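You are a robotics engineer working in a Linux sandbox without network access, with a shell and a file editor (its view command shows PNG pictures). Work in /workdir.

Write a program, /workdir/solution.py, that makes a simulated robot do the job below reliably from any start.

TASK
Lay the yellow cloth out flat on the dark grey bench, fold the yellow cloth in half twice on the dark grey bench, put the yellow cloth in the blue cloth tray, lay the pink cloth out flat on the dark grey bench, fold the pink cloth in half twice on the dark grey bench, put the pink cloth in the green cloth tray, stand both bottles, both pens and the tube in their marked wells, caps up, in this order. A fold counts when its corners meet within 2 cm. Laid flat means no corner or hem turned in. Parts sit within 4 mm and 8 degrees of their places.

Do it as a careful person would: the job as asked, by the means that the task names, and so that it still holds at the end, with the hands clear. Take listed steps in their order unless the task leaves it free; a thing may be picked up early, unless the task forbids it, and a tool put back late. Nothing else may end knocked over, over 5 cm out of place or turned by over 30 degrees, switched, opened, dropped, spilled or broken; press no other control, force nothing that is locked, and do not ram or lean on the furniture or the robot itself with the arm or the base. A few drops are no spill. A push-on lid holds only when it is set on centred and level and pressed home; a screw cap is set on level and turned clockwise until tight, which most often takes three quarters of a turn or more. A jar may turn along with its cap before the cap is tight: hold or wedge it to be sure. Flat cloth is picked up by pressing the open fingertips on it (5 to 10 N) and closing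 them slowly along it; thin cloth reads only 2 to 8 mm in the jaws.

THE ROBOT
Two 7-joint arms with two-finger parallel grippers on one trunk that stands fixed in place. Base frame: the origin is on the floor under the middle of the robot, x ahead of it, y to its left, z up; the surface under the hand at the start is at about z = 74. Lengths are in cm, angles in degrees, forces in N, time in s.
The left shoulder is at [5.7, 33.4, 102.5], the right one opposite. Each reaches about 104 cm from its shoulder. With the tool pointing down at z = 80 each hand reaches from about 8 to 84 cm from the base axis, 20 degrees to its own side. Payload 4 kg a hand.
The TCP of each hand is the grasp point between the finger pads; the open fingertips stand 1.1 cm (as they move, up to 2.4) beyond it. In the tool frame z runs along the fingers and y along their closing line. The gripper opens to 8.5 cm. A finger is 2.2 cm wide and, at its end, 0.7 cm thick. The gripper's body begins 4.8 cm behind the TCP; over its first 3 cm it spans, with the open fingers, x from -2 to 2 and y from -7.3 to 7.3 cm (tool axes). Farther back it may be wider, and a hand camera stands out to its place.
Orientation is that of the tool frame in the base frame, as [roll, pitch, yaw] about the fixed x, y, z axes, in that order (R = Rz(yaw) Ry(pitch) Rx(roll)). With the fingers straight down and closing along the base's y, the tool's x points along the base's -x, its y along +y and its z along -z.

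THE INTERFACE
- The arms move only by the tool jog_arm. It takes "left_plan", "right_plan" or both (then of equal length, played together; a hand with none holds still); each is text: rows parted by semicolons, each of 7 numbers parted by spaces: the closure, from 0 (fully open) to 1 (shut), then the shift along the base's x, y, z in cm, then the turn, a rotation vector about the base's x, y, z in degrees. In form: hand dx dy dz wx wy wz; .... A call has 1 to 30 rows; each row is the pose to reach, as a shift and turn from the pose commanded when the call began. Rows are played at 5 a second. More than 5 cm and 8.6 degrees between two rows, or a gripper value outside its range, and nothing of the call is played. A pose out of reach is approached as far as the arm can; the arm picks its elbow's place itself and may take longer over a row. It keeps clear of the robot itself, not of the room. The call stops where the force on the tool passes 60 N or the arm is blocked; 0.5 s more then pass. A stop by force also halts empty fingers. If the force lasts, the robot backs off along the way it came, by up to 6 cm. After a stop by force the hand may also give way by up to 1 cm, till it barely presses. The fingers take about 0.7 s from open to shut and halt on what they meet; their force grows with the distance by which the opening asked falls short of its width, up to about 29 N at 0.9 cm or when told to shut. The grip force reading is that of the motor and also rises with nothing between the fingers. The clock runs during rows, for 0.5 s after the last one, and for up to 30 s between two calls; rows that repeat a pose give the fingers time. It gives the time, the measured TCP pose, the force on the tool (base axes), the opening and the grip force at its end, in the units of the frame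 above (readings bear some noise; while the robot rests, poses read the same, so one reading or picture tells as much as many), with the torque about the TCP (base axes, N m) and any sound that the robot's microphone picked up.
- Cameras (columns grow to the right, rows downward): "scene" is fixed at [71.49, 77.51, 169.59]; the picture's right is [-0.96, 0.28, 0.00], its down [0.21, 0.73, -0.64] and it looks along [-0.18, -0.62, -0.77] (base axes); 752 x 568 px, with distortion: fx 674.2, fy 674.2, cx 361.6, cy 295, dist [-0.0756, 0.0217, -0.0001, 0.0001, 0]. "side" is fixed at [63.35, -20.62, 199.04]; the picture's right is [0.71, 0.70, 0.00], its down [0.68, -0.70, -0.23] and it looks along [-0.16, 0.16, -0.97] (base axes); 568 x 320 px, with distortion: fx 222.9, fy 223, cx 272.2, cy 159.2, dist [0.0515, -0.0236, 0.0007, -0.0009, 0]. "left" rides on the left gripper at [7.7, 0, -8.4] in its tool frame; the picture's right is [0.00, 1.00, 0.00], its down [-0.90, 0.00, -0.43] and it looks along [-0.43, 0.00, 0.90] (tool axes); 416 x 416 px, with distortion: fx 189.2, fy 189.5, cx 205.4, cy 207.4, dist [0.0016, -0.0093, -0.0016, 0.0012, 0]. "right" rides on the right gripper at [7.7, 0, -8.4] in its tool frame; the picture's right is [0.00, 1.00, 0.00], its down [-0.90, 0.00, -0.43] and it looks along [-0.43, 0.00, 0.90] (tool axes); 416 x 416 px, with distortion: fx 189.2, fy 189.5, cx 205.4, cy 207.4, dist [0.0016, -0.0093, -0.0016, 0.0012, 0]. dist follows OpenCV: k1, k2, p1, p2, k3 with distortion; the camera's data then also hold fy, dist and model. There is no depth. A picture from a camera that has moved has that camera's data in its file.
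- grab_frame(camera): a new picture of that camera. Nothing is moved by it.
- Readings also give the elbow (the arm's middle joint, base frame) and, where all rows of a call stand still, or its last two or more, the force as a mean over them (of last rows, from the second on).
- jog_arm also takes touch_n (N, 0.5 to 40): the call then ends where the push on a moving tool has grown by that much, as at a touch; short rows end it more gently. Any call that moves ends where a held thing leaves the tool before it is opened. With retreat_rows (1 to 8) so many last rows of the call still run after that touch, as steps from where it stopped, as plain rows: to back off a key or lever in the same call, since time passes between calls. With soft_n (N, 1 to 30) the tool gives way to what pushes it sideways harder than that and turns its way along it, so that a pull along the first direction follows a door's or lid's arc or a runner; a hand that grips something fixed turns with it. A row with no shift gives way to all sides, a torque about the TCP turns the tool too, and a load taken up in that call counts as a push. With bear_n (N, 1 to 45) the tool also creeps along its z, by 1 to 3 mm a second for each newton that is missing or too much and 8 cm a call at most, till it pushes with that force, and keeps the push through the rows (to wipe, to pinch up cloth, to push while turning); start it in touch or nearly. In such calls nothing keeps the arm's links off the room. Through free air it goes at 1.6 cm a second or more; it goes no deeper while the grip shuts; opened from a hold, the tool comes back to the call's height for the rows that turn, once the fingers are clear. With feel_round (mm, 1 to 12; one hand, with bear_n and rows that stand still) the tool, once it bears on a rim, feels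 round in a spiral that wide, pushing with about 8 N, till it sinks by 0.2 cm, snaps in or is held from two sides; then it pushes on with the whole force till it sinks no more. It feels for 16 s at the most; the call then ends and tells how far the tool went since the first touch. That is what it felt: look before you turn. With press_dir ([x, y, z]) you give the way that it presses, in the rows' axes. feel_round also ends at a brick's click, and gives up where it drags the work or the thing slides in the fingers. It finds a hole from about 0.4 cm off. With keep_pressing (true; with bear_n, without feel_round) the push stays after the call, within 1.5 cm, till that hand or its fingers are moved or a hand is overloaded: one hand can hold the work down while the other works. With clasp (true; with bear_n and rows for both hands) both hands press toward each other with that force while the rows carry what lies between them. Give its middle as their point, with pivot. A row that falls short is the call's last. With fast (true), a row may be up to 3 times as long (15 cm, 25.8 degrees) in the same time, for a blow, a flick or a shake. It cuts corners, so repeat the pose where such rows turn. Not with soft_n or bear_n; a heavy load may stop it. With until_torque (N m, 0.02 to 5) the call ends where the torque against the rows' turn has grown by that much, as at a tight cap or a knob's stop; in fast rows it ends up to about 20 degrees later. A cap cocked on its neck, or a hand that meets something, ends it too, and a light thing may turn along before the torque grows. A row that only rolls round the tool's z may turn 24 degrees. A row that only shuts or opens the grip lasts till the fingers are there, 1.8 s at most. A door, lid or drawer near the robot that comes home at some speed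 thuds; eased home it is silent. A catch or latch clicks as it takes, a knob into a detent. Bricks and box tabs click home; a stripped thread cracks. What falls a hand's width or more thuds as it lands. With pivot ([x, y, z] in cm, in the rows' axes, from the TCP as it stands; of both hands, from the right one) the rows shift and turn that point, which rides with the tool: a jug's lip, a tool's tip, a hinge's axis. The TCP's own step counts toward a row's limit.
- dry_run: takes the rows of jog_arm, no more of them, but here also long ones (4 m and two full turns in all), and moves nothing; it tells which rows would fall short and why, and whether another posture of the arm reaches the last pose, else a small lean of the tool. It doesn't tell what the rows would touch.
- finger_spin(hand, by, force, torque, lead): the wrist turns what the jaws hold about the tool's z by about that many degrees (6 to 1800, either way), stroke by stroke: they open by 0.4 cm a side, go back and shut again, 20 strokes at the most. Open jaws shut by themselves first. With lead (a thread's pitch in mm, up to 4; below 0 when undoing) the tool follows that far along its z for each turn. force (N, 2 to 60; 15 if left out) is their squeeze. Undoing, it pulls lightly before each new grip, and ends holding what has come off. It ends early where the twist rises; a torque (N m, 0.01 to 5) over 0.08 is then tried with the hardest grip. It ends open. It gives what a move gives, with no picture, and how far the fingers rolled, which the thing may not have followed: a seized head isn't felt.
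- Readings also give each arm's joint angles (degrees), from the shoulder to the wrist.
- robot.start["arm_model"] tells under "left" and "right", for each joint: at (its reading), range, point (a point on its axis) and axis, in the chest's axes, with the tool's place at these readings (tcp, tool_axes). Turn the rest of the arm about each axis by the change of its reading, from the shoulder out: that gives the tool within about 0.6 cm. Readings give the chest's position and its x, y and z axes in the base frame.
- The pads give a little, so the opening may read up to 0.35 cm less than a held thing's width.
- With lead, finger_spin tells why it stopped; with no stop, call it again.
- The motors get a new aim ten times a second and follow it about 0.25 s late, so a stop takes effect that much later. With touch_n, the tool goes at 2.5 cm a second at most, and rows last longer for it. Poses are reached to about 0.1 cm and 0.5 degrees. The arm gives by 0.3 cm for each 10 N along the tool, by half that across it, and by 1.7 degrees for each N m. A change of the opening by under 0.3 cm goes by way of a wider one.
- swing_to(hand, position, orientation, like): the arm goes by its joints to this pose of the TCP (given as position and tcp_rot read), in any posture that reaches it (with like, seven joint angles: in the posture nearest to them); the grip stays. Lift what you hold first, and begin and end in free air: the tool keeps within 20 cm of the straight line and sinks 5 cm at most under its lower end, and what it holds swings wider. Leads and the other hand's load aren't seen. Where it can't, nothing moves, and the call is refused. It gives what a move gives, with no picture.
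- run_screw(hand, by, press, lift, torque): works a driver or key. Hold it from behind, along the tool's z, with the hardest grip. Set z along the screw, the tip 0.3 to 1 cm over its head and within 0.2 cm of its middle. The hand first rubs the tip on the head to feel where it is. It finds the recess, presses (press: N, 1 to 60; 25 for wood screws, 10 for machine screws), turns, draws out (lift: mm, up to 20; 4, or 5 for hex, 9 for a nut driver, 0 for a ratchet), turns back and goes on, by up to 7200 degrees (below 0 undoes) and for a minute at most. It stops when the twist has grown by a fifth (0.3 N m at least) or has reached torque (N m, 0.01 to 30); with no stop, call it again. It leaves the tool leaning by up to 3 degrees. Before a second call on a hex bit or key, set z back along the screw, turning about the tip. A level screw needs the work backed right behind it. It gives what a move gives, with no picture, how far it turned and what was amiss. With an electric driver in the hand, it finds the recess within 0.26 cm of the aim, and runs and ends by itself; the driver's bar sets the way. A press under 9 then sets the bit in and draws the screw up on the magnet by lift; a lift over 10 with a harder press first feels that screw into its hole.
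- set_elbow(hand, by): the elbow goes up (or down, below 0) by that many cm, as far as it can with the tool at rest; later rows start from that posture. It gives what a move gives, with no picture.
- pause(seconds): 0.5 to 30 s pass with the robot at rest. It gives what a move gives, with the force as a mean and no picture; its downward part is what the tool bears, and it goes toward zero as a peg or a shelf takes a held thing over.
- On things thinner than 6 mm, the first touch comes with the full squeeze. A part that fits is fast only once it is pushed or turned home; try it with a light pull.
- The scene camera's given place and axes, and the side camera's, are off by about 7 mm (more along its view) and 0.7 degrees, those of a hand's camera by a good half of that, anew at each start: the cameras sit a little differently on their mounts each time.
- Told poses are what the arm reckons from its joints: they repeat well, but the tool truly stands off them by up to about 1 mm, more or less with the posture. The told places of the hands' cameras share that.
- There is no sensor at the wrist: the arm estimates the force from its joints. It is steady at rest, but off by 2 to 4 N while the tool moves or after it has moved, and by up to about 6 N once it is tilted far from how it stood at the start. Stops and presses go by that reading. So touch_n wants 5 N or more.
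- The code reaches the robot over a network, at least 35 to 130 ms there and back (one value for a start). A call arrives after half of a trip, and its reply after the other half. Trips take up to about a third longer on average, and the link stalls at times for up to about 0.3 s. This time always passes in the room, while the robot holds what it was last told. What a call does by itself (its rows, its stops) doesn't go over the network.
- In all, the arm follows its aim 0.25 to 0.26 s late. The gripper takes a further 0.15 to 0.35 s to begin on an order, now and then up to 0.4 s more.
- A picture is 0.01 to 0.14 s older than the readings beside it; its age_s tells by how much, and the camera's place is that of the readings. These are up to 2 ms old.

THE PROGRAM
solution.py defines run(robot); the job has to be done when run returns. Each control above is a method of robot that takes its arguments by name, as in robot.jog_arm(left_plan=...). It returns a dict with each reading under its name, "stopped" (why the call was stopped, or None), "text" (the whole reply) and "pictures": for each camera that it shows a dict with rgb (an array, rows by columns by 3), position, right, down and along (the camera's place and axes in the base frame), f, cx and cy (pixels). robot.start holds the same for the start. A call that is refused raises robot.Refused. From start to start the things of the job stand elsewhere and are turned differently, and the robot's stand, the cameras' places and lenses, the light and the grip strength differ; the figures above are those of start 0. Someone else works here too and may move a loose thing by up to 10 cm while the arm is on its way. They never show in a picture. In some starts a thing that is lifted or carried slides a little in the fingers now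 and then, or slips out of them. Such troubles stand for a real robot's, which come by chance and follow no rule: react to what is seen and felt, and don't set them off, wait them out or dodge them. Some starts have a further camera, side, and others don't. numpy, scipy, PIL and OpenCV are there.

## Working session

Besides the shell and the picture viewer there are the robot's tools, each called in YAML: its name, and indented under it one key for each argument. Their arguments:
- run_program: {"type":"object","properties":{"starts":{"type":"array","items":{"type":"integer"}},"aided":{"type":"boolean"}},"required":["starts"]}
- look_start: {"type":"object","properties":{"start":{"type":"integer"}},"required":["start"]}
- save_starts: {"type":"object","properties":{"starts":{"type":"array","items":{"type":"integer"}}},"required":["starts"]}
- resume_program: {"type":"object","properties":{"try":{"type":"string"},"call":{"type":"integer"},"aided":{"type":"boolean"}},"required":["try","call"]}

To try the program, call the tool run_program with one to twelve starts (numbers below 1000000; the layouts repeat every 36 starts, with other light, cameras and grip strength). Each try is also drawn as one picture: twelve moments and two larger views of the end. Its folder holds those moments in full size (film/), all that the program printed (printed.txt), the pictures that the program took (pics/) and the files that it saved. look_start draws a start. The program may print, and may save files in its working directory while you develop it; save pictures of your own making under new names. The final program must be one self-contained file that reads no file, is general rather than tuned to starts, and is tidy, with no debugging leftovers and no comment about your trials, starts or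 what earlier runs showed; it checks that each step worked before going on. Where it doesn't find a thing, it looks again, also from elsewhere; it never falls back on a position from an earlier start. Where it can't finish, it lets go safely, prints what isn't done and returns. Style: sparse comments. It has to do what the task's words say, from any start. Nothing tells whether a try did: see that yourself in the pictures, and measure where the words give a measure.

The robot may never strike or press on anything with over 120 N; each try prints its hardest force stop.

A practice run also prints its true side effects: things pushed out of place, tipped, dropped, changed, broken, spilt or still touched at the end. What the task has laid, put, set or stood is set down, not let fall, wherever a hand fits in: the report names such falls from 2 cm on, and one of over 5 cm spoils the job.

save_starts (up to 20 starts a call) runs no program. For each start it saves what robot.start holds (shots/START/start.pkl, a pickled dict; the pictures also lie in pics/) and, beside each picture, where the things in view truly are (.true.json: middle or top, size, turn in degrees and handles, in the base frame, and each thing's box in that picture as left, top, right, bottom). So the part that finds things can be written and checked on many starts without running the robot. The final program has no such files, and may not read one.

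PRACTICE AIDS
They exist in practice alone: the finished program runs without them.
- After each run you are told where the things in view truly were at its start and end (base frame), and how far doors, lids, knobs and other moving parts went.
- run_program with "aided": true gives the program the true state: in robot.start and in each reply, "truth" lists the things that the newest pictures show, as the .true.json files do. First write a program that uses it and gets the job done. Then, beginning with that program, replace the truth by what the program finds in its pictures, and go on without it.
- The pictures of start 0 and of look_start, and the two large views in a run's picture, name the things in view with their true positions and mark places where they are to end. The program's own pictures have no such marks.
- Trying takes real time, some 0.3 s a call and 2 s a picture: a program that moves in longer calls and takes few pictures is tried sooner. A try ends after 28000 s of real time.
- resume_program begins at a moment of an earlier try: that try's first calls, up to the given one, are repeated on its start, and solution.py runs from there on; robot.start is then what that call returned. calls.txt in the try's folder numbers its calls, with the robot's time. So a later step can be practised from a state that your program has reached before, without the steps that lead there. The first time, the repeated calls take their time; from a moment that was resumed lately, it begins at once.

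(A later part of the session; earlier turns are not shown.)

```bash
cd /workdir && cat src/10_core.py src/20_view.py
```

```text
"""Flattens and folds two cloths, lays them in their trays and stands the cleaning kit in its block."""
import itertools
import math
from collections import Counter, namedtuple
from contextlib import suppress
from functools import cached_property, partial

import cv2
import numpy as np
from scipy.optimize import least_squares, minimize
from scipy.spatial.transform import Rotation
import time, pickle  #D
T0, LIMIT = time.time(), 72  #D
class TimeUp(Exception): pass  #D
LOG = open("log.txt", "w", buffering=1)  #D
def log(*a): print(*[np.round(x, 2).tolist() if isinstance(x, (np.ndarray, float)) else x for x in a], file=LOG)  #D

BENCH = 74.0
HANDS = ("left", "right")
SIDE = {"left": 1, "right": -1}
OTHER = {"left": "right", "right": "left"}
SHOULDER = {"left": np.array([5.7, 33.4, 102.5]), "right": np.array([5.7, -33.4, 102.5])}
UPPER_ARM, FOREARM, WRIST = 42.08, 31.45, 30.95
NEAR, REACH = 25.5, 70.5
JAW = 8.5
UP = np.array([0.0, 0.0, 1.0])


class Trouble(Exception):
    """A step that could not be done."""


def unit(v):
    v = np.asarray(v, float)
    return v / max(np.linalg.norm(v), 1e-9)


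def norm(v):
    return float(np.linalg.norm(v))


def heading(angle):
    return np.array([math.cos(math.radians(angle)), math.sin(math.radians(angle))])


def bearing(v):
    return math.degrees(math.atan2(v[1], v[0]))


def across(v):
    return np.array([-v[1], v[0]])


def at(xy, z):
    return np.array([xy[0], xy[1], z], float)


def wrap(angle, near=0.0, period=360.0):
    return (angle - near + period / 2) % period - period / 2 + near


def closure(width):
    return float(np.clip(1 - width / JAW, 0, 1))


# ---------------------------------------------------------------- motion

class Pose(namedtuple("Pose", "p yaw lean grip")):
    """TCP place; yaw 0 has the camera toward the robot; lean is where the fingers point, in degrees from down."""

    @property
    def axes(self):
        tilt = Rotation.from_rotvec([self.lean[1], -self.lean[0], 0], degrees=True)
        return (tilt * Rotation.from_euler("z", self.yaw, degrees=True)).as_matrix() @ np.diag([-1.0, 1.0, -1.0])

    @property
    def wrist(self):
        return self.p - WRIST * self.axes[:, 2]

    def spheres(self):
        """Rough shape of the fingers, the gap between them, the hand and the wrist: middles and radii."""
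        half = JAW * (1 - self.grip) / 2
        finger = [(0.55, half + 0.4, 1.2, 0.75), (-0.55, half + 0.4, 1.2, 0.75), (0, half / 2.5, 1.2, 0.75),
                  (0, half + 0.7, -0.8, 1.2), (0, half + 1.3, -3.4, 1.6), (0, 2.8 + half * 0.55, -6.8, 2.2)]
        shape = np.array([(x, side * y, z, r) for x, y, z, r in finger for side in (1, -1)] + [
            (0, 0, -6.8, 2.2), (0, 0, -10.5, 4.2), (7.7, 0, -9.7, 2.8), (5, 0, -14, 2), (-4.5, 0, -15, 2.6), (0, 0, -17, 4.8),
            (0, 0, -23, 6.3), (0, 0, -30, 7)])
        return np.column_stack([self.p + shape[:, :3] @ self.axes.T, shape[:, 3]])

    def but(self, **changes):
        return self._replace(**{k: np.array(v, float) if k in ("p", "lean") else v for k, v in changes.items()})

    def shifted(self, by):
        return self.but(p=self.p + by)

    def close_to(self, other):
        return norm(self.p - other.p) < 1 and norm(self.axes - other.axes) < 0.15

    def toward(self, other, part):
        return Pose(*(a + part * (b - a) for a, b in zip(self, other)))


def pose(p, yaw, lean=(0, 0), grip=0.0):
    return Pose(np.array(p, float), float(yaw), np.array(lean, float), grip)


def pose_from(hand, p, axes, grip):
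    z = axes[:, 2]
    lean = unit(z[:2]) * math.degrees(math.acos(np.clip(-z[2], -1, 1)))
    upright = Rotation.from_rotvec([-lean[1], lean[0], 0], degrees=True).apply(axes[:, 0])
    return pose(p, wrap(bearing(-upright), 146 * SIDE[hand]), lean, grip)


def gap(first, second):
    """Least distance between two sets of spheres."""
    if not len(first) or not len(second):
        return math.inf
    return float((np.linalg.norm(first[:, None, :3] - second[:, :3], axis=-1) - first[:, 3:] - second[:, 3]).min())


def arm(hand, q):
    """Spheres along the arm, with the elbow as high as it goes."""
    line = q.wrist - SHOULDER[hand]
    along = unit(line)
    part = min((UPPER_ARM ** 2 - FOREARM ** 2 + line @ line) / (2 * norm(line)), UPPER_ARM)
    elbow = SHOULDER[hand] + part * along + math.sqrt(UPPER_ARM ** 2 - part ** 2) * unit(UP - along[2] * along)
    middles = np.concatenate([np.linspace(SHOULDER[hand], elbow, 11), np.linspace(elbow, q.wrist, 11)[1:]])
    return np.column_stack([middles, np.interp(range(21), [7, 10, 13], [4.5, 7, 4.5])])


def clearances(poses):
    """The room between the two hands, and between the two arms."""
    return gap(*(poses[h].spheres() for h in HANDS)), gap(*(arm(h, poses[h]) for h in HANDS))


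def in_reach(hand, q):
    return NEAR <= norm(q.wrist - SHOULDER[hand]) <= REACH


def reaching(hand, q):
    """The pose, leaned away from the shoulder or toward it as far as its place needs."""
    out = unit((q.p - SHOULDER[hand])[:2]) * (-1 if norm(q.wrist - SHOULDER[hand]) < NEAR else 1)
    for extra in range(0, 60, 2):
        leaned = q.but(lean=q.lean + extra * out)
        if in_reach(hand, leaned):
            break
    return leaned


def overlooking(hand, xy, height, yaw):
    """The hand above a place or, if that is too far, nearer the shoulder and pointing at it."""
    out = unit(xy - SHOULDER[hand][:2])
    for lean in range(0, 60, 2):
        q = pose(at(xy - height * math.tan(math.radians(lean)) * out, BENCH + height), yaw, lean * out)
        if norm(q.wrist - SHOULDER[hand]) <= REACH:
            break
    return q


def resting(hand):
    return pose([38, 36 * SIDE[hand], BENCH + 30], 150 * SIDE[hand])


class Rig:
    """The two arms and their cameras."""

    def __init__(self, robot):
        self.robot = robot
        self.now = dict(robot.start)
        self.grip = {h: closure(self.width(h)) for h in HANDS}
        self.mount = {h: np.zeros(6) for h in HANDS}
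        self.grey = dict.fromkeys(HANDS)
        self.truth = robot.start.get("truth")  #D
        self.calls = 0  #D

    def width(self, hand):
        return self.now[hand + "_gripper_width"]

    def force(self, hand):
        return np.array(self.now[hand + "_force"], float)

    def pose(self, hand):
        axes = Rotation.from_euler("xyz", self.now[hand + "_tcp_rot"], degrees=True).as_matrix()
        return pose_from(hand, self.now[hand + "_position"], axes, self.grip[hand])

    def call(self, control, **arguments):
        t0 = time.time()  #D
        if t0 - T0 > LIMIT * 60: raise TimeUp  #D
        self.calls += 1  #D
        reply = getattr(self.robot, control)(**arguments)
        self.now.update(reply)
        self.truth = reply.get("truth") or self.truth  #D
        if control != "dry_run": log("#%d" % self.calls, control[:4], "%.0fs t=%.1f" % (time.time() - t0, self.now["clock"]), *[" ".join([h[0], *("%.1f" % v for v in self.pose(h).p), "y%.0f" % self.pose(h).yaw, "l%.0f,%.0f" % tuple(self.pose(h).lean), "F%.0f,%.0f,%.0f" % tuple(self.force(h)), "w%.2f/%.0f" % (self.width(h), self.now[h + "_grip_force"])]) for h in HANDS if h + "_plan" in arguments or h == arguments.get("hand")], arguments.get("camera", ""), {k: v for k, v in arguments.items() if k not in ("left_plan", "right_plan", "camera")} or "", (reply.get("stopped") or "")[:200])  #D
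        return reply

    def look(self, hand):
        picture = self.call("grab_frame", camera=hand)["pictures"][hand]
        return View(picture, hand, self.mount[hand], self.grey[hand])

    def plan_text(self, hand, poses):
        start = self.pose(hand)
        turns = Rotation.from_matrix([q.axes @ start.axes.T for q in poses]).as_rotvec(degrees=True)
        return "; ".join(" ".join("%.3f" % v for v in (q.grip, *(q.p - start.p), *turn)) for q, turn in zip(poses, turns))

    def play(self, rows, **options):
        """Runs each hand's poses as rows; tells why they were stopped, if they were."""
        for first in range(0, max(map(len, rows.values())), 30):
            part = {h: poses[first:first + 30] for h, poses in rows.items()}
            plans = {h + "_plan": self.plan_text(h, poses) for h, poses in part.items()}
            self.grip.update({h: poses[-1].grip for h, poses in part.items()})
            reply = self.call("jog_arm", **plans, **options)
            if reply["stopped"]:
                return reply["stopped"]
            if "out of reach" in reply["text"]: log("SHORT", [l[:200] for l in reply["text"].split("\n") if "out of reach" in l], [(self.now[h + "_joint angles"], self.now[h + "_elbow"]) for h in part])  #D
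            if "out of reach" in reply["text"] and not all(self.pose(h).close_to(poses[-1]) for h, poses in part.items()):
                return "a pose is out of reach"
        return None

    def rows_for(self, ways, step, turn_step=7.8):
        ways = {h: w if isinstance(w, list) else [w] for h, w in ways.items()}
        rows = {h: [] for h in ways}
        last = {h: self.pose(h) for h in ways}
        for i in range(max(map(len, ways.values()))):
            goal = {h: w[min(i, len(w) - 1)] for h, w in ways.items()}
            count = 1
            for h, q in goal.items():
                turn = abs(q.yaw - last[h].yaw) + 0.3 * norm(q.lean - last[h].lean), norm(q.lean - last[h].lean)
                count = max(count, math.ceil(norm(q.p - last[h].p) / step), math.ceil(math.hypot(*turn) / turn_step))
            for h, q in goal.items():
                rows[h] += [last[h].toward(q, (j + 1) / count) for j in range(count)]
            last = goal
        return rows

    def can_follow(self, hand, way):
        rows = self.rows_for({hand: way}, 40, 40)[hand]
        try:
            reply = self.call("dry_run", **{hand + "_plan": self.plan_text(hand, rows)})
        except self.robot.Refused as refusal:
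            log("dry refused", str(refusal)[:150])  #D
            return False
        if any("fall short" in key for key in reply): log("dry", len(rows), reply["text"][:170])  #D
        return not any("fall short" in key for key in reply)

    def move(self, ways, step=4.5, hold=0, **options):
        """Takes each hand through its waypoints, the hands in step with each other."""
        return self.play({h: r + r[-1:] * hold for h, r in self.rows_for(ways, step).items()}, **options)

    def withdraw(self, ways, step=2.5):
        """A move away from what was held, taken up again where it ends because that has left the fingers."""
        rows = self.rows_for(ways, step)
        hand = next(iter(rows))
        for _ in range(3):
            if not self.play(rows):
                return
            done = int(np.argmin([norm(q.p - self.pose(hand).p) for q in rows[hand]]))
            rows = {h: poses[done:] for h, poses in rows.items()}

    def swing(self, hand, q):
        """Goes to a pose in free air by the joints, there with the elbow up and outward; the arm stays if it finds no way."""
        orientation = Rotation.from_matrix(q.axes).as_euler("xyz", degrees=True).tolist()
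        with suppress(self.robot.Refused):
            self.call("swing_to", hand=hand, position=q.p.tolist(), orientation=orientation, like=[-10, 22, -45, 85, 15, 80, 146 - SIDE[hand] * q.yaw])
        log("JOINTS", hand, self.now[hand + "_joint angles"], self.now[hand + "_elbow"])  #D

    def part_elbows(self):
        """Elbows creep inward as the arms work, till they are in each other's way."""
        for h in HANDS:
            _, shoulder, twist, *_ = self.now[h + "_joint angles"]
            if shoulder < 0 or not -85 < twist < -12:
                log("ELBOW", h, self.now[h + "_joint angles"], self.now[h + "_elbow"])  #D
                self.swing(h, self.pose(h))

    def settle(self, hand):
        """Takes the arm to its own side, with the wrist in the middle of its range."""
        here = self.pose(hand)
        if here.p[2] < BENCH + 25:
            self.move({hand: reaching(hand, here.but(p=at(here.p, BENCH + 28)))})
        self.swing(hand, pose([42, 26 * SIDE[hand], BENCH + 32], 90 * SIDE[hand]))

    def travel(self, goals):
        """Goes through free air, round the other hand if it is in the way."""
        for h in goals:
            if abs(self.now[h + "_joint angles"][6] + SIDE[h] * self.pose(h).yaw - 146) > 150:
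                self.settle(h)
        here = {h: self.pose(h) for h in HANDS}

        def route(spread, rise):
            ways = {}
            for h, goal in goals.items():
                top = max(here[h].p[2], goal.p[2], BENCH + rise) if rise else BENCH + 17
                wide = [q.but(p=at(q.p[:2] + spread * unit((q.p - other.p)[:2]), max(q.p[2], top)))
                        for q, other in ((here[h], here[OTHER[h]]), (goal, goals.get(OTHER[h], here[OTHER[h]])))]
                ways[h] = [reaching(h, q) for q in wide] + [goal] if spread else [goal]
            return ways

        def clearance(ways):
            rows = self.rows_for(ways, 4.5)
            count = len(next(iter(rows.values())))
            return min(min(clearances({h: rows[h][i] if h in rows else here[h] for h in HANDS})) for i in range(count))

        routes = [route(spread, rise) for spread, rise in ((0, 0), (4, 0), (9, 0), (4, 17), (9, 17), (15, 17), (15, 30))]
        ways = next((r for r in routes if clearance(r) > 0.5), None) or max(routes, key=clearance)
        for retry in ((7, 0), None, (12, 20), None):
            stopped = self.move(ways)
            if not stopped:
                return
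            for h in () if retry else HANDS:
                self.settle(h)
            here = {h: self.pose(h) for h in HANDS}
            ways = route(*retry or (5, 0))
        raise Trouble(f"an arm could not get to its place: {stopped}")

    def thing(self, name):  #D
        tr = self.truth.get("things", self.truth) if isinstance(self.truth, dict) else self.truth  #D
        return next((t for t in tr or [] if t["name"] == name and "centre" in t), None)  #D


# ---------------------------------------------------------------- pictures

CAMERA = np.array([7.7, 0.0, -8.4])
CLEAR_ROWS = 232
MAP_CORNER, MAP_SHAPE, CELL = np.array([12.0, -66.0]), (470, 660), 0.2
# Hue range and least saturation, once the bench is made neutral grey.
COLOURS = {
    "yellow": (41, 60, 0.42), "pink": (-26, -2, 0.24), "red": (-4, 14, 0.42), "orange": (26, 46, 0.34),
    "green": (105, 165, 0.2), "blue": (205, 232, 0.3),
}


class View:
    """A hand camera's picture, with the camera's mounting error taken out."""

    def __init__(self, picture, hand, mount, usual_grey=None):
        self.picture, self.hand, self.usual_grey = picture, hand, usual_grey
        self.rgb = picture["rgb"]
        self.focal = np.array([picture["f"], picture.get("fy", picture["f"])])
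        self.middle = np.array([picture["cx"], picture["cy"]])
        self.dist = np.array(picture.get("dist", np.zeros(5)), float)
        self.shades = {}
        self.remount(mount)

    def remount(self, mount):
        told = np.array([self.picture[k] for k in ("right", "down", "along")], float).T
        self.place = np.array(self.picture["position"], float) + told @ mount[:3]
        self.axes = told @ Rotation.from_rotvec(mount[3:], degrees=True).as_matrix()

    def project(self, points):
        d = (np.asarray(points, float) - self.place) @ self.axes
        x, y = (d[..., i] / np.maximum(d[..., 2], 1e-3) for i in (0, 1))
        k1, k2, p1, p2, _ = self.dist
        r = np.minimum(x * x + y * y, 3.0)
        gain = 1 + k1 * r + k2 * r * r
        u = x * gain + 2 * p1 * x * y + p2 * (r + 2 * x * x)
        v = y * gain + p1 * (r + 2 * y * y) + 2 * p2 * x * y
        return np.stack([u, v], -1) * self.focal + self.middle

    def rays(self, pixels):
        plain = ((np.asarray(pixels, float).reshape(-1, 2) - self.middle) / self.focal)[:, None]
        xy = cv2.undistortPoints(plain, np.eye(3), self.dist)[:, 0]
        return np.column_stack([xy, np.ones(len(xy))]) @ self.axes.T

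    def on_level(self, pixels, z):
        rays = self.rays(pixels)
        return (self.place + rays * ((z - self.place[2]) / rays[:, 2:]))[:, :2]

    def read(self, image, points):
        """The image at a grid of points in space, and which of them it shows."""
        uv = self.project(points).astype(np.float32)
        seen = (uv.min(-1) > 2) & (uv[..., 0] < image.shape[1] - 3) & (uv[..., 1] < CLEAR_ROWS)
        return cv2.remap(image, uv[..., 0], uv[..., 1], cv2.INTER_LINEAR), seen

    def from_above(self, image, z):
        """The image as a map of the level z (rows along x, columns along y), and where it shows that level."""
        points = MAP_CORNER + CELL * np.moveaxis(np.indices(MAP_SHAPE), 0, -1)
        return self.read(image, np.dstack([points, np.full(MAP_SHAPE, z)]))

    @cached_property
    def clear(self):
        """The pixels that the open fingers don't cover."""
        rows, columns = np.indices(self.rgb.shape[:2])
        return (rows < CLEAR_ROWS) | ((rows < 315) & (np.abs(columns - self.middle[0]) < 22))

    @cached_property
    def smoothed(self):
        return cv2.GaussianBlur(self.rgb.astype(np.float32), (0, 0), 0.6)

    @cached_property
    def grey(self):
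        """The bench's colour in this picture."""
        pixels = np.argwhere(np.ones((CLEAR_ROWS // 4, self.rgb.shape[1] // 4))) * 4
        places, samples = self.on_level(pixels[:, ::-1], BENCH), self.smoothed[pixels[:, 0], pixels[:, 1]]
        if self.usual_grey is None:
            dull = np.ptp(samples, axis=1) < 0.33 * samples.max(1)
        else:
            tints = samples / self.usual_grey
            dull = (np.ptp(tints, axis=1) < 0.18 * tints.max(1)) & (tints.max(1) < 1.5)
            if dull.sum() < 300:
                return self.usual_grey
        central = dull & (np.abs(places - [58, 0]) < [26, 38]).all(1)
        samples = samples[central if central.sum() > 300 else dull]
        low, high = np.percentile(samples.sum(1), [20, 50])
        return samples[(samples.sum(1) >= low) & (samples.sum(1) <= high)].mean(0)

    @cached_property
    def hsv(self):
        """Hue, saturation and brightness, with the bench as neutral grey of brightness 1."""
        return cv2.cvtColor(self.smoothed / self.grey, cv2.COLOR_RGB2HSV)

    def shade(self, colour):
        """From 1 where a pixel has the colour to -1 where it has not."""
        if colour not in self.shades:
            hue, saturation, light = np.moveaxis(self.hsv, -1, 0)
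            if colour == "white":
                fit = np.minimum((light - 1.55) / 0.3, (0.3 - saturation) / 0.1)
            elif colour == "black":
                fit = np.minimum((0.72 - light) / 0.15, (0.45 - saturation) / 0.1)
            else:
                low, high, least = COLOURS[colour]
                inside = (high - low) / 2 - np.abs(wrap(hue - (low + high) / 2))
                fit = np.minimum(np.minimum(inside / 2, (saturation - least) / 0.12), (light - 0.3) / 0.1)
            self.shades[colour] = np.clip(fit, -1, 1).astype(np.float32)
        return self.shades[colour]

    def at_fingertips(self, colour):
        columns = np.abs(np.abs(np.arange(self.rgb.shape[1]) - self.middle[0]) - 70) < 16
        return (self.shade(colour)[CLEAR_ROWS - 8:CLEAR_ROWS + 10, columns] > 0).sum() > 60


def blend(views, images, z):
    """Mean map of the level z over the views that show each place; -1 where none does."""
    maps = [view.from_above(image, z) for view, image in zip(views, images)]
    count = sum(seen.astype(np.float32) for _, seen in maps)
    return np.where(count > 0, sum(image * seen for image, seen in maps) / np.maximum(count, 1), -1), count > 0


def blobs(mask):
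    """The mask's connected pieces, largest first."""
    count, labels, stats, _ = cv2.connectedComponentsWithStats(mask.astype(np.uint8))
    return (labels == i for i in sorted(range(1, count), key=lambda i: -stats[i, cv2.CC_STAT_AREA]))


def outline(mask):
    contours = cv2.findContours(mask.astype(np.uint8), cv2.RETR_EXTERNAL, cv2.CHAIN_APPROX_NONE)[0]
    return max(contours, key=len)[:, 0, ::-1]


def calibrate(views):
    """The camera's offset from its told place that makes the rays to like marks in the views meet."""
    z = BENCH + 1
    maps = []
    for view in views:
        light = np.log(view.rgb.astype(np.float32).mean(2) + 10)
        light, seen = view.from_above(light, z)
        detail = cv2.GaussianBlur(light, (0, 0), 1) - cv2.GaussianBlur(light, (0, 0), 12)
        maps.append((np.clip(128 + 110 * detail, 0, 255).astype(np.uint8), cv2.erode(seen.astype(np.uint8), np.ones((21, 21)))))
    pairs = []
    for i, j in itertools.permutations(range(len(views)), 2):
        (first, seen_first), (second, seen_second) = maps[i], maps[j]
        marks = cv2.goodFeaturesToTrack(first, 120, 0.03, 6, mask=seen_first & seen_second, blockSize=7)
        if marks is None:
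            continue
        there, found, misfit = cv2.calcOpticalFlowPyrLK(first, second, marks, None, winSize=(13, 13), maxLevel=2)
        back = cv2.calcOpticalFlowPyrLK(second, first, there, None, winSize=(13, 13), maxLevel=2)[0]
        good = (found[:, 0] == 1) & (np.linalg.norm(back - marks, axis=-1)[:, 0] < 0.4) & (misfit[:, 0] < 12)
        if good.any():
            places = [np.column_stack([MAP_CORNER + CELL * m[good, 0, ::-1], np.full(good.sum(), z)]) for m in (marks, there)]
            pairs.append((views[i], views[i].project(places[0]), views[j], views[j].project(places[1])))

    def misses(mount):
        for view in views:
            view.remount(mount)
        gaps = [mount / 0.25 * 0.05]
        for first, pixels, second, others in pairs:
            rays, base = first.rays(pixels), second.place - first.place
            normal = np.cross(rays, base)
            other = second.rays(others)
            gap = np.sum(normal * other, 1) / np.linalg.norm(normal, axis=1) / np.linalg.norm(other, axis=1)
            gaps.append(gap * (second.place[2] - z))
        return np.concatenate(gaps)

    mount = np.zeros(6)
    for scale in (0.3, 0.1, 0.05):
        mount = least_squares(misses, mount, loss="cauchy", f_scale=scale).x
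    for view in views:
        view.remount(mount)
    left = misses(mount)  #D
    log("mount", mount, "marks", len(left), "median gap", float(np.median(np.abs(left))))  #D
    return mount
```

```bash
cd /workdir && cat src/30_shape.py && sed -n 1,330p src/40_cloth.py
```

```text
# ---------------------------------------------------------------- cloth outlines

CLOTH = 27.5
HALF = CLOTH / 2
Corner = namedtuple("Corner", "xy index edges runs")


class Patch:
    """A cloth's outline and creases, as it lies on the bench."""

    def __init__(self, views, colour, z, mask, seen):
        self.views, self.colour, self.level = views, colour, z
        cells = outline(mask)
        self.mask = cv2.fillPoly(np.zeros(MAP_SHAPE, np.uint8), [cells[:, ::-1].copy()], 1)
        self.rim = MAP_CORNER + CELL * cells
        self.area = float(self.mask.sum()) * CELL ** 2
        self.middle = MAP_CORNER + CELL * np.argwhere(self.mask).mean(0)
        self.whole = not (cv2.dilate(self.mask, np.ones((5, 5))) > seen).any()
        self.depth = CELL * cv2.distanceTransform(self.mask, cv2.DIST_L2, 5)
        self.slopes, count = np.zeros((2, *MAP_SHAPE)), np.zeros(MAP_SHAPE)
        for view in views:
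            light, shown = view.from_above(np.log(view.hsv[..., 2] + 0.05), z)
            shown = cv2.erode((shown & (view.from_above(view.shade(colour), z)[0] > 0)).astype(np.uint8), np.ones((7, 7)))
            self.slopes += np.array(np.gradient(cv2.GaussianBlur(light, (0, 0), 1.5))) / CELL * shown
            count += shown
        self.slopes /= np.maximum(count, 1)

    @staticmethod
    def sample(image, points):
        cells = np.clip(np.round((np.asarray(points) - MAP_CORNER) / CELL).astype(int), 0, np.array(MAP_SHAPE) - 1)
        return image[..., cells[..., 0], cells[..., 1]]

    def slopes_round(self, xy, radius):
        offsets = np.argwhere(np.ones((21, 21))) / 10 - 1
        return self.sample(self.slopes, xy + radius * offsets[np.hypot(*offsets.T) <= 1])

    def roughness(self, xy, radius=3.2):
        return float(np.percentile(np.hypot(*self.slopes_round(xy, radius)), 90))

    @cached_property
    def unevenness(self):
        return float(np.percentile(np.hypot(*self.slopes)[self.depth > min(1.2, self.depth.max() / 2)], 98))

    def over_creases(self, xy):
        """The direction that crosses the creases round a place."""
        slopes = self.slopes_round(xy, 3.5)
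        return np.linalg.eigh(slopes @ slopes.T)[1][:, 1]

    def walk(self, index, way):
        """Rim points from one on, in one direction."""
        return self.rim[(index + way * np.arange(len(self.rim) // 2)) % len(self.rim)]

    @cached_property
    def corners(self):
        """The square corners of the rim, each with the directions and lengths of its two straight edges."""
        ahead, behind = np.roll(self.rim, -12, 0) - self.rim, np.roll(self.rim, 12, 0) - self.rim
        bend = np.sum(ahead * behind, 1) / np.linalg.norm(ahead, axis=1).clip(0.1) / np.linalg.norm(behind, axis=1).clip(0.1)
        convex = self.sample(self.mask, self.rim + (ahead + behind) / 3) > 0
        found = []
        for i in np.flatnonzero(convex & (bend > -0.5) & (bend == np.max([np.roll(bend, k) for k in range(-10, 11)], axis=0))):
            lines, runs = [], []
            for way in (1, -1):
                points = self.walk(i, way)
                near = points[5:30].astype(np.float32)
                along = cv2.fitLine(near, cv2.DIST_L2, 0, 0.01, 0.01)[:2, 0].astype(float)
                lines.append((along * np.sign(along @ (near[-1] - near[0])), near.mean(0)))
                ends = range(10, len(points), 2)
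                stray = (np.abs((points[:n] - points[0]) @ across(unit(points[n] - points[0]))).max() for n in ends)
                last = next((n for n, s in zip(ends, stray) if s > 0.55 + 0.02 * n * CELL), ends[-1])
                runs.append(norm(points[last - 4] - points[0]))
            edges = [along for along, _ in lines]
            if abs(edges[0] @ edges[1]) < 0.3 and min(runs) > 3.5:
                xy = np.linalg.solve([across(e) for e in edges], [across(e) @ on for e, on in lines])
                if norm(xy - self.rim[i]) < 1.0 and all(norm(xy - c.xy) > 2 for c in found):
                    found.append(Corner(xy, int(i), edges, runs))
        for k, xy in enumerate(self.quad if self.dent < 0.9 else ()):  # a tip that is turned in hides its corner
            i = int(np.argmin(np.linalg.norm(self.rim - xy, axis=1)))
            hems = sorted((self.quad[j % 4] - xy for j in (k - 1, k + 1)), key=lambda hem: -unit(hem) @ (self.walk(i, 1)[30] - xy))
            if norm(self.rim[i] - xy) < 2.4 and abs(unit(hems[0]) @ unit(hems[1])) < 0.15 and all(norm(xy - c.xy) > 3 for c in found):
                found.append(Corner(xy, i, [unit(hem) for hem in hems], [norm(hem) for hem in hems]))
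        return found

    @cached_property
    def quad(self):
        """Corners of the four straight lines that fit the rim best."""
        box = cv2.boxPoints(cv2.minAreaRect(self.rim.astype(np.float32))).astype(float)
        for _ in range(2):
            lines = []
            for a, b in zip(box, np.roll(box, -1, 0)):
                along, normal = unit(b - a), across(unit(b - a))
                t, off = (self.rim - a) @ along, (self.rim - a) @ normal
                near = self.rim[(t > 2) & (t < norm(b - a) - 2) & (np.abs(off) < 2.5)]
                if len(near) > 10:
                    fit = cv2.fitLine(near.astype(np.float32), cv2.DIST_L1, 0, 0.01, 0.01)[:, 0].astype(float)
                    normal, a = across(fit[:2]), fit[2:]
                lines.append((normal, normal @ a))
            pairs = [(lines[k - 1], lines[k]) for k in range(4)]
            if min(abs(across(p[0]) @ q[0]) for p, q in pairs) < 0.7:
                break
            box = np.array([np.linalg.solve([p[0], q[0]], [p[1], q[1]]) for p, q in pairs])
        return box

    @cached_property
    def sides(self):
        return np.linalg.norm(np.roll(self.quad, -1, 0) - self.quad, axis=1)

    @cached_property
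    def middles(self):
        return (self.quad + np.roll(self.quad, -1, 0)) / 2

    @cached_property
    def partings(self):
        """How far the rim and its four straight lines part at most: along the sides, and at the corners too."""
        border = np.concatenate([np.linspace(a, b, 100) for a, b in zip(self.quad, np.roll(self.quad, -1, 0))])
        apart = np.linalg.norm(border[:, None] - self.rim, axis=-1)
        gaps = np.concatenate([apart.min(1), apart.min(0)])
        from_corner = np.linalg.norm(np.concatenate([border, self.rim])[:, None] - self.quad, axis=-1).min(1)
        return float(gaps[from_corner > 3.5].max(initial=0)), float(gaps.max())

    @property
    def dent(self):
        return self.partings[0]

    def spans(self, length, width, slack, dent, notch):
        """Whether the outline is a neat rectangle of this size."""
        sides = np.roll(self.sides, int(self.sides[::2].sum() < self.sides[1::2].sum()))
        return self.whole and np.abs(sides - [length, width] * 2).max() < slack and self.dent < dent and self.partings[1] < notch

    def notch(self, corner, hems):
        """Where the two hems near a corner would meet, and how far the cloth falls short of that place."""
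        normals, offsets = [across(hem) for hem in hems], []
        for hem, normal in zip(hems, normals):
            along, off = (self.rim - corner) @ hem, (self.rim - corner) @ normal
            near = off[(along > 3) & (along < 8) & (np.abs(off) < 1.5)]
            if len(near) < 10:
                return None
            offsets.append(np.median(near))
        meeting = corner + np.linalg.solve(normals, offsets)
        return meeting, float(((self.rim - meeting) @ unit(hems[0] + hems[1])).min())


def find_patch(views, colour, z):
    shade, seen = blend(views, [v.shade(colour) for v in views], z)
    mask = cv2.morphologyEx((shade > 0).astype(np.uint8), cv2.MORPH_CLOSE, np.ones((3, 3)))
    mask = next(blobs(cv2.morphologyEx(mask, cv2.MORPH_OPEN, np.ones((2, 2)), anchor=(0, 0)) & mask), None)
    return Patch(views, colour, z, mask, seen) if mask is not None and mask.sum() * CELL ** 2 > 60 else None


# ---------------------------------------------------------------- cloth handling

# Openings of the jaws: for an exact ridge in flat cloth, for one in two layers, and for any grip.
NARROW, DOUBLED, PINCH = 4.5, 5.2, 6.0
YAWS = (-12, 258)
HIGH = BENCH + 13
SMOOTH = 0.13
FROM_HEM, FROM_SIDE = 3.9, 1.8
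EAR, LEAST_EAR = 1.39, 0.85
BOTH_LAYERS = 0.28
PRESS = {"bear_n": 8, "press_dir": [0, 0, -1]}
# The fingertips' way (along, above the bench) as they lay down two hanging halves, whose hems must brush the bench first.
LANDING = [(-25, 15), (-25, 13.1), (-13.5, 10.6), (-8.5, 6), (-4.5, 1.4), (-3, 0.8), (0, 0.8)]
Spot = namedtuple("Spot", "xy closings flat span", defaults=[PINCH])
Ear = namedtuple("Ear", "corner out size")


def tip_length(width):
    return float(np.interp(width, [0, 3.2, 5, 6, JAW], [2.57, 2.5, 2.25, 2.05, 1.2]))


def touching(xy, yaw, lean, width, level=BENCH):
    """The pose whose fingertips just touch the level at xy."""
    angle = math.radians(norm(lean))
    tip = tip_length(width)
    z = level + tip * math.cos(angle) + 1.1 * math.sin(angle)
    return pose(at(xy - tip * math.sin(angle) * unit(lean), z), yaw, lean, closure(width))


def by_tip(q, xy, height):
    """The pose, shifted so that the middle between its fingertips is at this height over xy."""
    return q.but(p=at(xy, BENCH + height) - tip_length(JAW * (1 - q.grip)) * q.axes[:, 2])


def slanted(xy, height, way, lean, width):
    """The right hand pointing against the way, with the edge of its lower fingertip at this height over xy."""
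    q = pose(np.zeros(3), wrap(bearing(way) - 90, -180, 180), -lean * way, closure(width))
    side, angle = width / 2 + 0.7, math.radians(lean)
    return by_tip(q, xy - side * math.cos(angle) * way, height + side * math.sin(angle))


def yaw_range(hand):
    return sorted(SIDE[hand] * y for y in YAWS)


def yaws_for(hand, closing):
    low, high = yaw_range(hand)
    return np.arange(low + (bearing(closing) - 90 - low) % 180, high, 180)


def turned(poses, angle, middle=None):
    """The hands turned as one about their middle, and moved to another."""
    own = np.mean([q.p for q in poses.values()], axis=0)
    spin = Rotation.from_euler("z", angle, degrees=True).as_matrix()
    return {h: q.but(p=(own if middle is None else middle) + spin @ ((q.p - own) * [1, 1, 0]), lean=spin[:2, :2] @ q.lean,
                     yaw=float(np.clip(q.yaw + angle, *yaw_range(h)))) for h, q in poses.items()}


def line_of(poses):
    return (poses["left"].p - poses["right"].p)[:2]


class Cloths:
    """Flattening and folding in the free part of the bench beside the trays."""

    def __init__(self, rig):
        self.rig = rig
        self.centre, self.near_edge, self.rims = None, None, None
        self.obstacles = np.zeros((0, 4))
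        self.random = np.random.default_rng(0)
        self.led, self.best, self.stale = np.zeros(2), 0, 0
        self.doubted, self.folds, self.crease = np.zeros(2), 0, None

    def observe(self, colour, around=None, level=BENCH + 0.2):
        around = self.centre if around is None else around
        self.colour = colour  #D
        patch = None
        for attempt, shift in enumerate([(0, 0), (0, 0), (20, 0), (0, 20), (0, -24), (22, -24)]):
            middle = patch.middle if patch else around + shift
            yaws = {h: 180 * SIDE[h] if attempt else self.rig.pose(h).yaw for h in HANDS}
            self.rig.travel({h: overlooking(h, middle + [0, 12.5 * SIDE[h]], 33, yaws[h]) for h in HANDS})
            views = [self.rig.look(h) for h in HANDS]
            snagged = [view.hand for view in views if self.hangs_on(view, colour)]
            if snagged:
                self.unsnag(snagged[0])
            patch = None if snagged else find_patch(views, colour, level)
            if patch: self.report(patch, colour)  #D
            if patch and (patch.whole or attempt >= 2):
                self.rig.part_elbows()
                return patch
        raise Trouble(f"the {colour} cloth was not found")

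    def hangs_on(self, view, colour):
        """Whether the cloth shows at an open fingertip, and still does when the hand has turned away."""
        if not view.at_fingertips(colour):
            return False
        q = self.rig.pose(view.hand)
        self.rig.travel({view.hand: q.but(yaw=q.yaw + math.copysign(90, 146 * SIDE[view.hand] - q.yaw))})
        log("HANGS?", view.hand)  #D
        return self.rig.look(view.hand).at_fingertips(colour)

    def report(self, patch, colour):  #D
        t = self.rig.thing(colour + " cloth")  #D
        c = np.array(t["own_corners"]) if t else np.zeros((4, 3))  #D
        log("SEEN", colour, "area %.0f" % patch.area, "notch", patch.partings[1], np.round(patch.sides, 1), "dent", patch.dent, "une", patch.unevenness, "whole" if patch.whole else "CUT", "FLAT" if patch.spans(CLOTH, CLOTH, 1.0, 0.7, 3.3) else "", "TRUE", t and t["lies_open"], t and t["top_z"], np.round(np.linalg.norm(c - np.roll(c, -1, 0), axis=1), 1), "at", c.tolist())  #D
        pickle.dump((self.rig.calls, colour, patch.rim, c), open("seen.pkl", "ab"))  #D

    def crowded(self, patch):
        """Whether something other than this cloth shows in the free space."""
        places = MAP_CORNER + CELL * np.moveaxis(np.indices(MAP_SHAPE), 0, -1)
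        free = (np.abs(places - self.centre - [0, 1.5]) < [18, 17]).all(-1) & (cv2.dilate(patch.mask, np.ones((21, 21))) == 0)
        for colour in COLOURS.keys() - {patch.colour}:
            shade = blend(patch.views, [v.shade(colour) for v in patch.views], BENCH + 1)[0]
            if (free & (shade > 0.3)).sum() * CELL ** 2 > 4:
                log("CROWDED", colour, places[free & (shade > 0.3)].mean(0), (free & (shade > 0.3)).sum() * CELL ** 2)  #D
                return True
        return False

    def find_ear(self, patch):
        """Looks at each corner from outside, where a tip that stands up shows too; gives the one that lacks most."""
        ears = []
        sides = np.argsort(patch.quad[:, 1]).reshape(2, 2)
        for pair in zip(*(sorted(side, key=lambda k: patch.quad[k, 0]) for side in sides[::-1])):
            goals = {}
            for h, k in zip(HANDS, pair):
                q = pose(np.zeros(3), 90 * SIDE[h], (0, -25 * SIDE[h]))
                eye = at(patch.quad[k] + 10 * unit(patch.quad[k] - patch.middle), BENCH + 23)
                goals[h] = reaching(h, q.but(p=eye - q.axes @ CAMERA))
            self.rig.travel(goals)
            for h, k in zip(HANDS, pair):
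                hems = [unit(patch.quad[j % 4] - patch.quad[k]) for j in (k - 1, k + 1)]
                seen = find_patch([self.rig.look(h)], patch.colour, BENCH + 0.1)
                notches = [*filter(None, (p.notch(patch.quad[k], hems) for p in (seen, patch) if p)), (patch.quad[k], 0)]
                corner, size = notches[0][0], max(size for _, size in notches)
                ears.append(Ear(corner, -unit(hems[0] + hems[1]), size))
                t = self.rig.thing(patch.colour + " cloth"); c = np.array(t["own_corners"]) if t else np.zeros((4, 3)); j = np.linalg.norm(c[:, :2] - corner, axis=1).argmin()  #D
                log("CORNER", j, corner, "size", size, "true in", float((corner - c[j, :2]) @ ears[-1].out), "side", float((corner - c[j, :2]) @ across(ears[-1].out)), "z", c[j, 2] - 74.1)  #D
        worst = max(ears, key=lambda ear: ear.size)
        return worst if worst.size > LEAST_EAR else None

    # ---- choosing grips

    def grip_options(self, hand, spot):
        """Ways to put the open fingertips on a spot, with what each costs."""
        options = []
        leans = range(-32, 33, 8) if spot.flat else range(-48, 49, 8)
        for rank, closing in enumerate(spot.closings):
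            for yaw, lean in itertools.product(yaws_for(hand, closing), leans):
                q = touching(spot.xy, yaw, lean * across(closing), spot.span)
                if in_reach(hand, q) and in_reach(hand, q.shifted([0, 0, 5])) and gap(q.spheres(), self.obstacles) > 0.7:
                    off = abs(yaw - 146 * SIDE[hand])
                    options.append((0.4 * rank + abs(lean) / 14 + (lean / 30) ** 2 + off / 110 + max(0, off - 100) / 20, q))
        return sorted(options, key=lambda option: option[0])[:24]

    def pair_plan(self, spots, goal):
        """The cheapest poses for both hands that stay clear of each other, also while their line turns to the goal."""
        turn = wrap(goal - bearing(spots["left"].xy - spots["right"].xy))
        if abs(turn) > 95:
            return math.inf, None

        def moments(plan):
            yield from (turned(plan, part * turn) for part in (0, 0.5, 1))
            yield from ({**plan, h: plan[h].shifted([0, 0, up])} for h in HANDS if not spots[h].flat for up in (5, 11))

        options = [[(cost + abs(q.yaw + turn - np.clip(q.yaw + turn, *yaw_range(h))) / 20, q)
                    for cost, q in self.grip_options(h, spots[h])] for h in HANDS]
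        pairs = [(a + b, {"left": p, "right": q}) for (a, p), (b, q) in itertools.product(*options)]
        least, best = math.inf, None
        for cost, plan in sorted(pairs, key=lambda pair: pair[0]):
            if cost < least and min(clearances(plan)) > 0.7:
                hands, arms = np.min([clearances(moment) for moment in moments(plan)], axis=0)
                cost += max(0, 2 - hands) + 0.5 * max(0, 6 - arms)
                if min(hands, arms) > 0.7 and cost < least:
                    least, best = cost, plan
        return least + abs(turn) / 90, best

    def best_pair(self, candidates):
        """Poses and spots for the cheapest of (cost, spot, spot) that the hands can do."""
        least, best = math.inf, (None, None)
        for cost, a, b in sorted(candidates, key=lambda c: c[0])[:16]:
            for spots in ({"left": a, "right": b}, {"left": b, "right": a}):
                if cost + 0.5 < least:
                    effort, plan = self.pair_plan(spots, 90)
                    if cost + effort / 2 < least:
                        least, best = cost + effort / 2, (plan, spots)
        return best

    @staticmethod
    def fold_spot(patch, xy):
        over = bearing(patch.over_creases(xy))
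        return Spot(xy, [heading(over + a) for a in (0, 30, -30, 60, -60, 90)], False)

    @staticmethod
    def hem_spot(patch, xy, inward):
        """A spot for a flat pinch across a hem, if the cloth is smooth there and both fingers are on it."""
        xy = xy + FROM_HEM * inward
        if patch.roughness(xy) < SMOOTH and patch.sample(patch.depth, [xy + 3.3 * inward, xy - 2.8 * inward]).min() > 0.3:
            return Spot(xy, [inward], True, NARROW)
        return None

    def corner_spot(self, patch, corner, side):
        along = corner.edges[side]
        inward = across(along) * np.sign(across(along) @ corner.edges[1 - side])
        return self.hem_spot(patch, corner.xy + FROM_SIDE * along, inward)

    def hem_grips(self, patch):
        """Pairs of spots at both ends of a whole hem."""
        for a, b in itertools.permutations(patch.corners, 2):
            along = unit(b.xy - a.xy)
            length = norm(b.xy - a.xy)
            if CLOTH - 2.3 < length < CLOTH + 1.5 and a.edges[0] @ along > 0.88 and b.edges[1] @ along < -0.88:
                spots = self.corner_spot(patch, a, 0), self.corner_spot(patch, b, 1)
                if all(spots):
                    yield abs(length - CLOTH) - 3 + 15 * sum(patch.roughness(s.xy) for s in spots), *spots

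    def corner_grips(self, patch):
        """Pairs of a spot at a free corner and one far along its hem."""
        for corner, side in itertools.product(patch.corners, (0, 1)):
            turn = np.sign(across(corner.edges[side]) @ corner.edges[1 - side])
            first = self.corner_spot(patch, corner, side)
            points = patch.walk(corner.index, 1 - 2 * side)
            apart = np.linalg.norm(points - corner.xy, axis=1)
            for distance in np.arange(min(25.5, apart.max() - 0.5), 13, -1.5) if first else ():
                xy = points[np.argmax(apart > distance)]
                inward = turn * across(unit(xy - corner.xy))
                cost = 0.25 * (26 - distance) + 15 * patch.roughness(first.xy) + self.random.uniform(0, 0.5)
                second = distance < corner.runs[side] - 1 and self.hem_spot(patch, xy, inward)
                if second:
                    yield cost + 15 * patch.roughness(second.xy), first, second
                elif patch.sample(patch.depth, xy + 3 * inward) > 1.2:
                    yield cost + 1.9 + 0.4 * max(0, distance - corner.runs[side]), first, self.fold_spot(patch, xy + 3 * inward)

    def heap_grips(self, patch):
        """Pairs of spots on the folds, far apart and to one side of the cloth."""
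        ring = MAP_CORNER + CELL * outline(patch.depth > min(2.8, 0.7 * patch.depth.max()))
        spots = [self.fold_spot(patch, xy) for xy in ring[::10]]
        for a, b in itertools.combinations(spots, 2):
            apart = norm(a.xy - b.xy)
            aside = abs((patch.middle - a.xy) @ across(unit(b.xy - a.xy)))
            if apart > 11.5:
                yield 0.25 * max(0, 20 - apart) - 0.25 * aside + self.random.uniform(0, 1), a, b

    def choose(self, patch):
        """Hems come first; the edge that was held last may be turned under; another line and chance help out of a rut."""
        def weighed(candidates):
            for cost, a, b in candidates:
                ahead = unit((a.xy + b.xy) / 2 - patch.middle) @ self.led
                again = abs(unit(a.xy - b.xy)[1]) * min(self.stale, 2)
                yield cost + max(ahead, 0) + again + self.random.uniform(0, 0.8 * self.stale), a, b

        plan, spots = self.best_pair(weighed([*self.hem_grips(patch), *self.corner_grips(patch)]))
        return (plan, spots) if plan else self.best_pair(weighed(self.heap_grips(patch)))

    def rim_beside(self, x):
        """How far the trays come toward the free space near x."""
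        distance = np.abs(self.rims[:, 0] - x)
        return self.rims[distance < distance.min() + 9, 1].max()

    def runway(self, poses, first, goal_x):
        """The clear stretch on which the hands can lean most as they lay a fold down: their ways, its direction, the lean."""
        tips = {h: (q.p + tip_length(0) * q.axes[:, 2])[:2] for h, q in poses.items()}
        offsets = {h: (tips[h] - tips[OTHER[h]]) / 2 for h in HANDS}
        if first:
            choices = [(np.array([x + 8 * sign, self.centre[1] + 1]), np.array([sign, 0.0])) for x in range(36, 60, 2) for sign in (1, -1)]
        else:
            choices = [(np.array([x, self.rim_beside(x) + 13]), np.array([0.0, -1.0])) for x in range(34, 64, 2)]
        best = math.inf, None
        for (end, way), lean in itertools.product(choices, (28, 21, 14, 7, 0)):
            cost = (28 - lean) / 7 + abs(end[0] - 7 * way[0] - goal_x) / 12
            swept = np.array([(*(end + d * way + part * offsets["left"]), BENCH + 1, 0.5) for d in range(-26, 3, 2)
                              for part in np.linspace(-1, 1, 13) * (1 + 2 / norm(offsets["left"]))])
            cost += 10 * max(0, 0.5 - gap(swept, self.obstacles)) + 3 * max(0, self.near_edge + 1 - swept[:, 0].min())
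            cost += 0.5 * max(0, 7 - gap(swept[:13] + [0, 0, 5, 0], self.obstacles))
            if cost < best[0]:
                ways = {h: [by_tip(q.but(lean=q.lean - lean * way, grip=1.0), end + offsets[h] + d * way, z) for d, z in LANDING]
                        for h, q in poses.items()}
                cost += max(0, 3 - min(clearances({h: ways[h][i] for h in HANDS})[1] for i in (0, -1)))
                if cost < best[0] and all(in_reach(h, q) and gap(q.spheres(), self.obstacles) > 0.5 for h in HANDS for q in ways[h]):
                    best = cost, (ways, way, lean)
                    self.chosen = cost, end, way, lean  #D
        if not best[1]:
            raise Trouble("there is no room for a fold")
        log("RUNWAY", *self.chosen)  #D
        return best[1]

    # ---- moves

    def holds(self, hand):
        return self.rig.grip[hand] > 0.9 and self.rig.width(hand) > 0.09

    def hover(self, plan):
        self.rig.travel({h: reaching(h, q.but(p=at(q.p, HIGH))) for h, q in plan.items()})

    def tighten(self, hands):
        weak = [h for h in hands if self.holds(h) and self.rig.now[h + "_grip_force"] < 14]
        if weak:
            self.rig.play({h: [self.rig.pose(h).but(grip=g) for g in (0.948, 1.0, 1.0)] for h in weak})

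    def shut(self, hands, rows, **options):
        rig = self.rig
        rig.play({h: [rig.pose(h).but(grip=g) for g in (*np.linspace(rig.grip[h], 0.985, rows + 1)[1:], 0.948, 1.0)] for h in hands}, **options)
        self.tighten(hands)

    def press(self, hands, **options):
        self.rig.play({h: [self.rig.pose(h)] * 6 for h in hands}, **PRESS, **options)

    def pinch(self, plan, doubled=False):
        """Presses the open fingertips on flat cloth and draws them shut; two layers are let free before the last of it."""
        rig = self.rig
        rig.move({h: [q.shifted([0, 0, 4]), q.shifted([0, 0, 0.8])] for h, q in plan.items()})
        self.press(plan)
        if doubled:
            rig.play({h: [rig.pose(h).but(grip=closure(w)) for w in (*np.linspace(DOUBLED, 1.3, 11)[1:], 1.3)] for h in plan}, **PRESS)
            rig.play({h: [rig.pose(h).shifted([0, 0, 0.4])] * 2 for h in plan})
            self.shut(plan, 3)
        else:
            self.shut(plan, 8, **PRESS)

    def pluck(self, plan, heights):
        """Takes only the topmost folds, so that no pile is crushed; goes deeper while the fingers stay empty."""
        rig = self.rig
        for height in heights:
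            rig.move({h: [rig.pose(h).but(grip=q.grip), q.shifted([0, 0, 6]), q.shifted([0, 0, height])] for h, q in plan.items()})
            self.shut(plan, 4)
            rig.move({h: rig.pose(h).shifted([0, 0, 3.5]) for h in plan}, step=2)
            plan = {h: q for h, q in plan.items() if not self.holds(h)}
            if not plan:
                return
```

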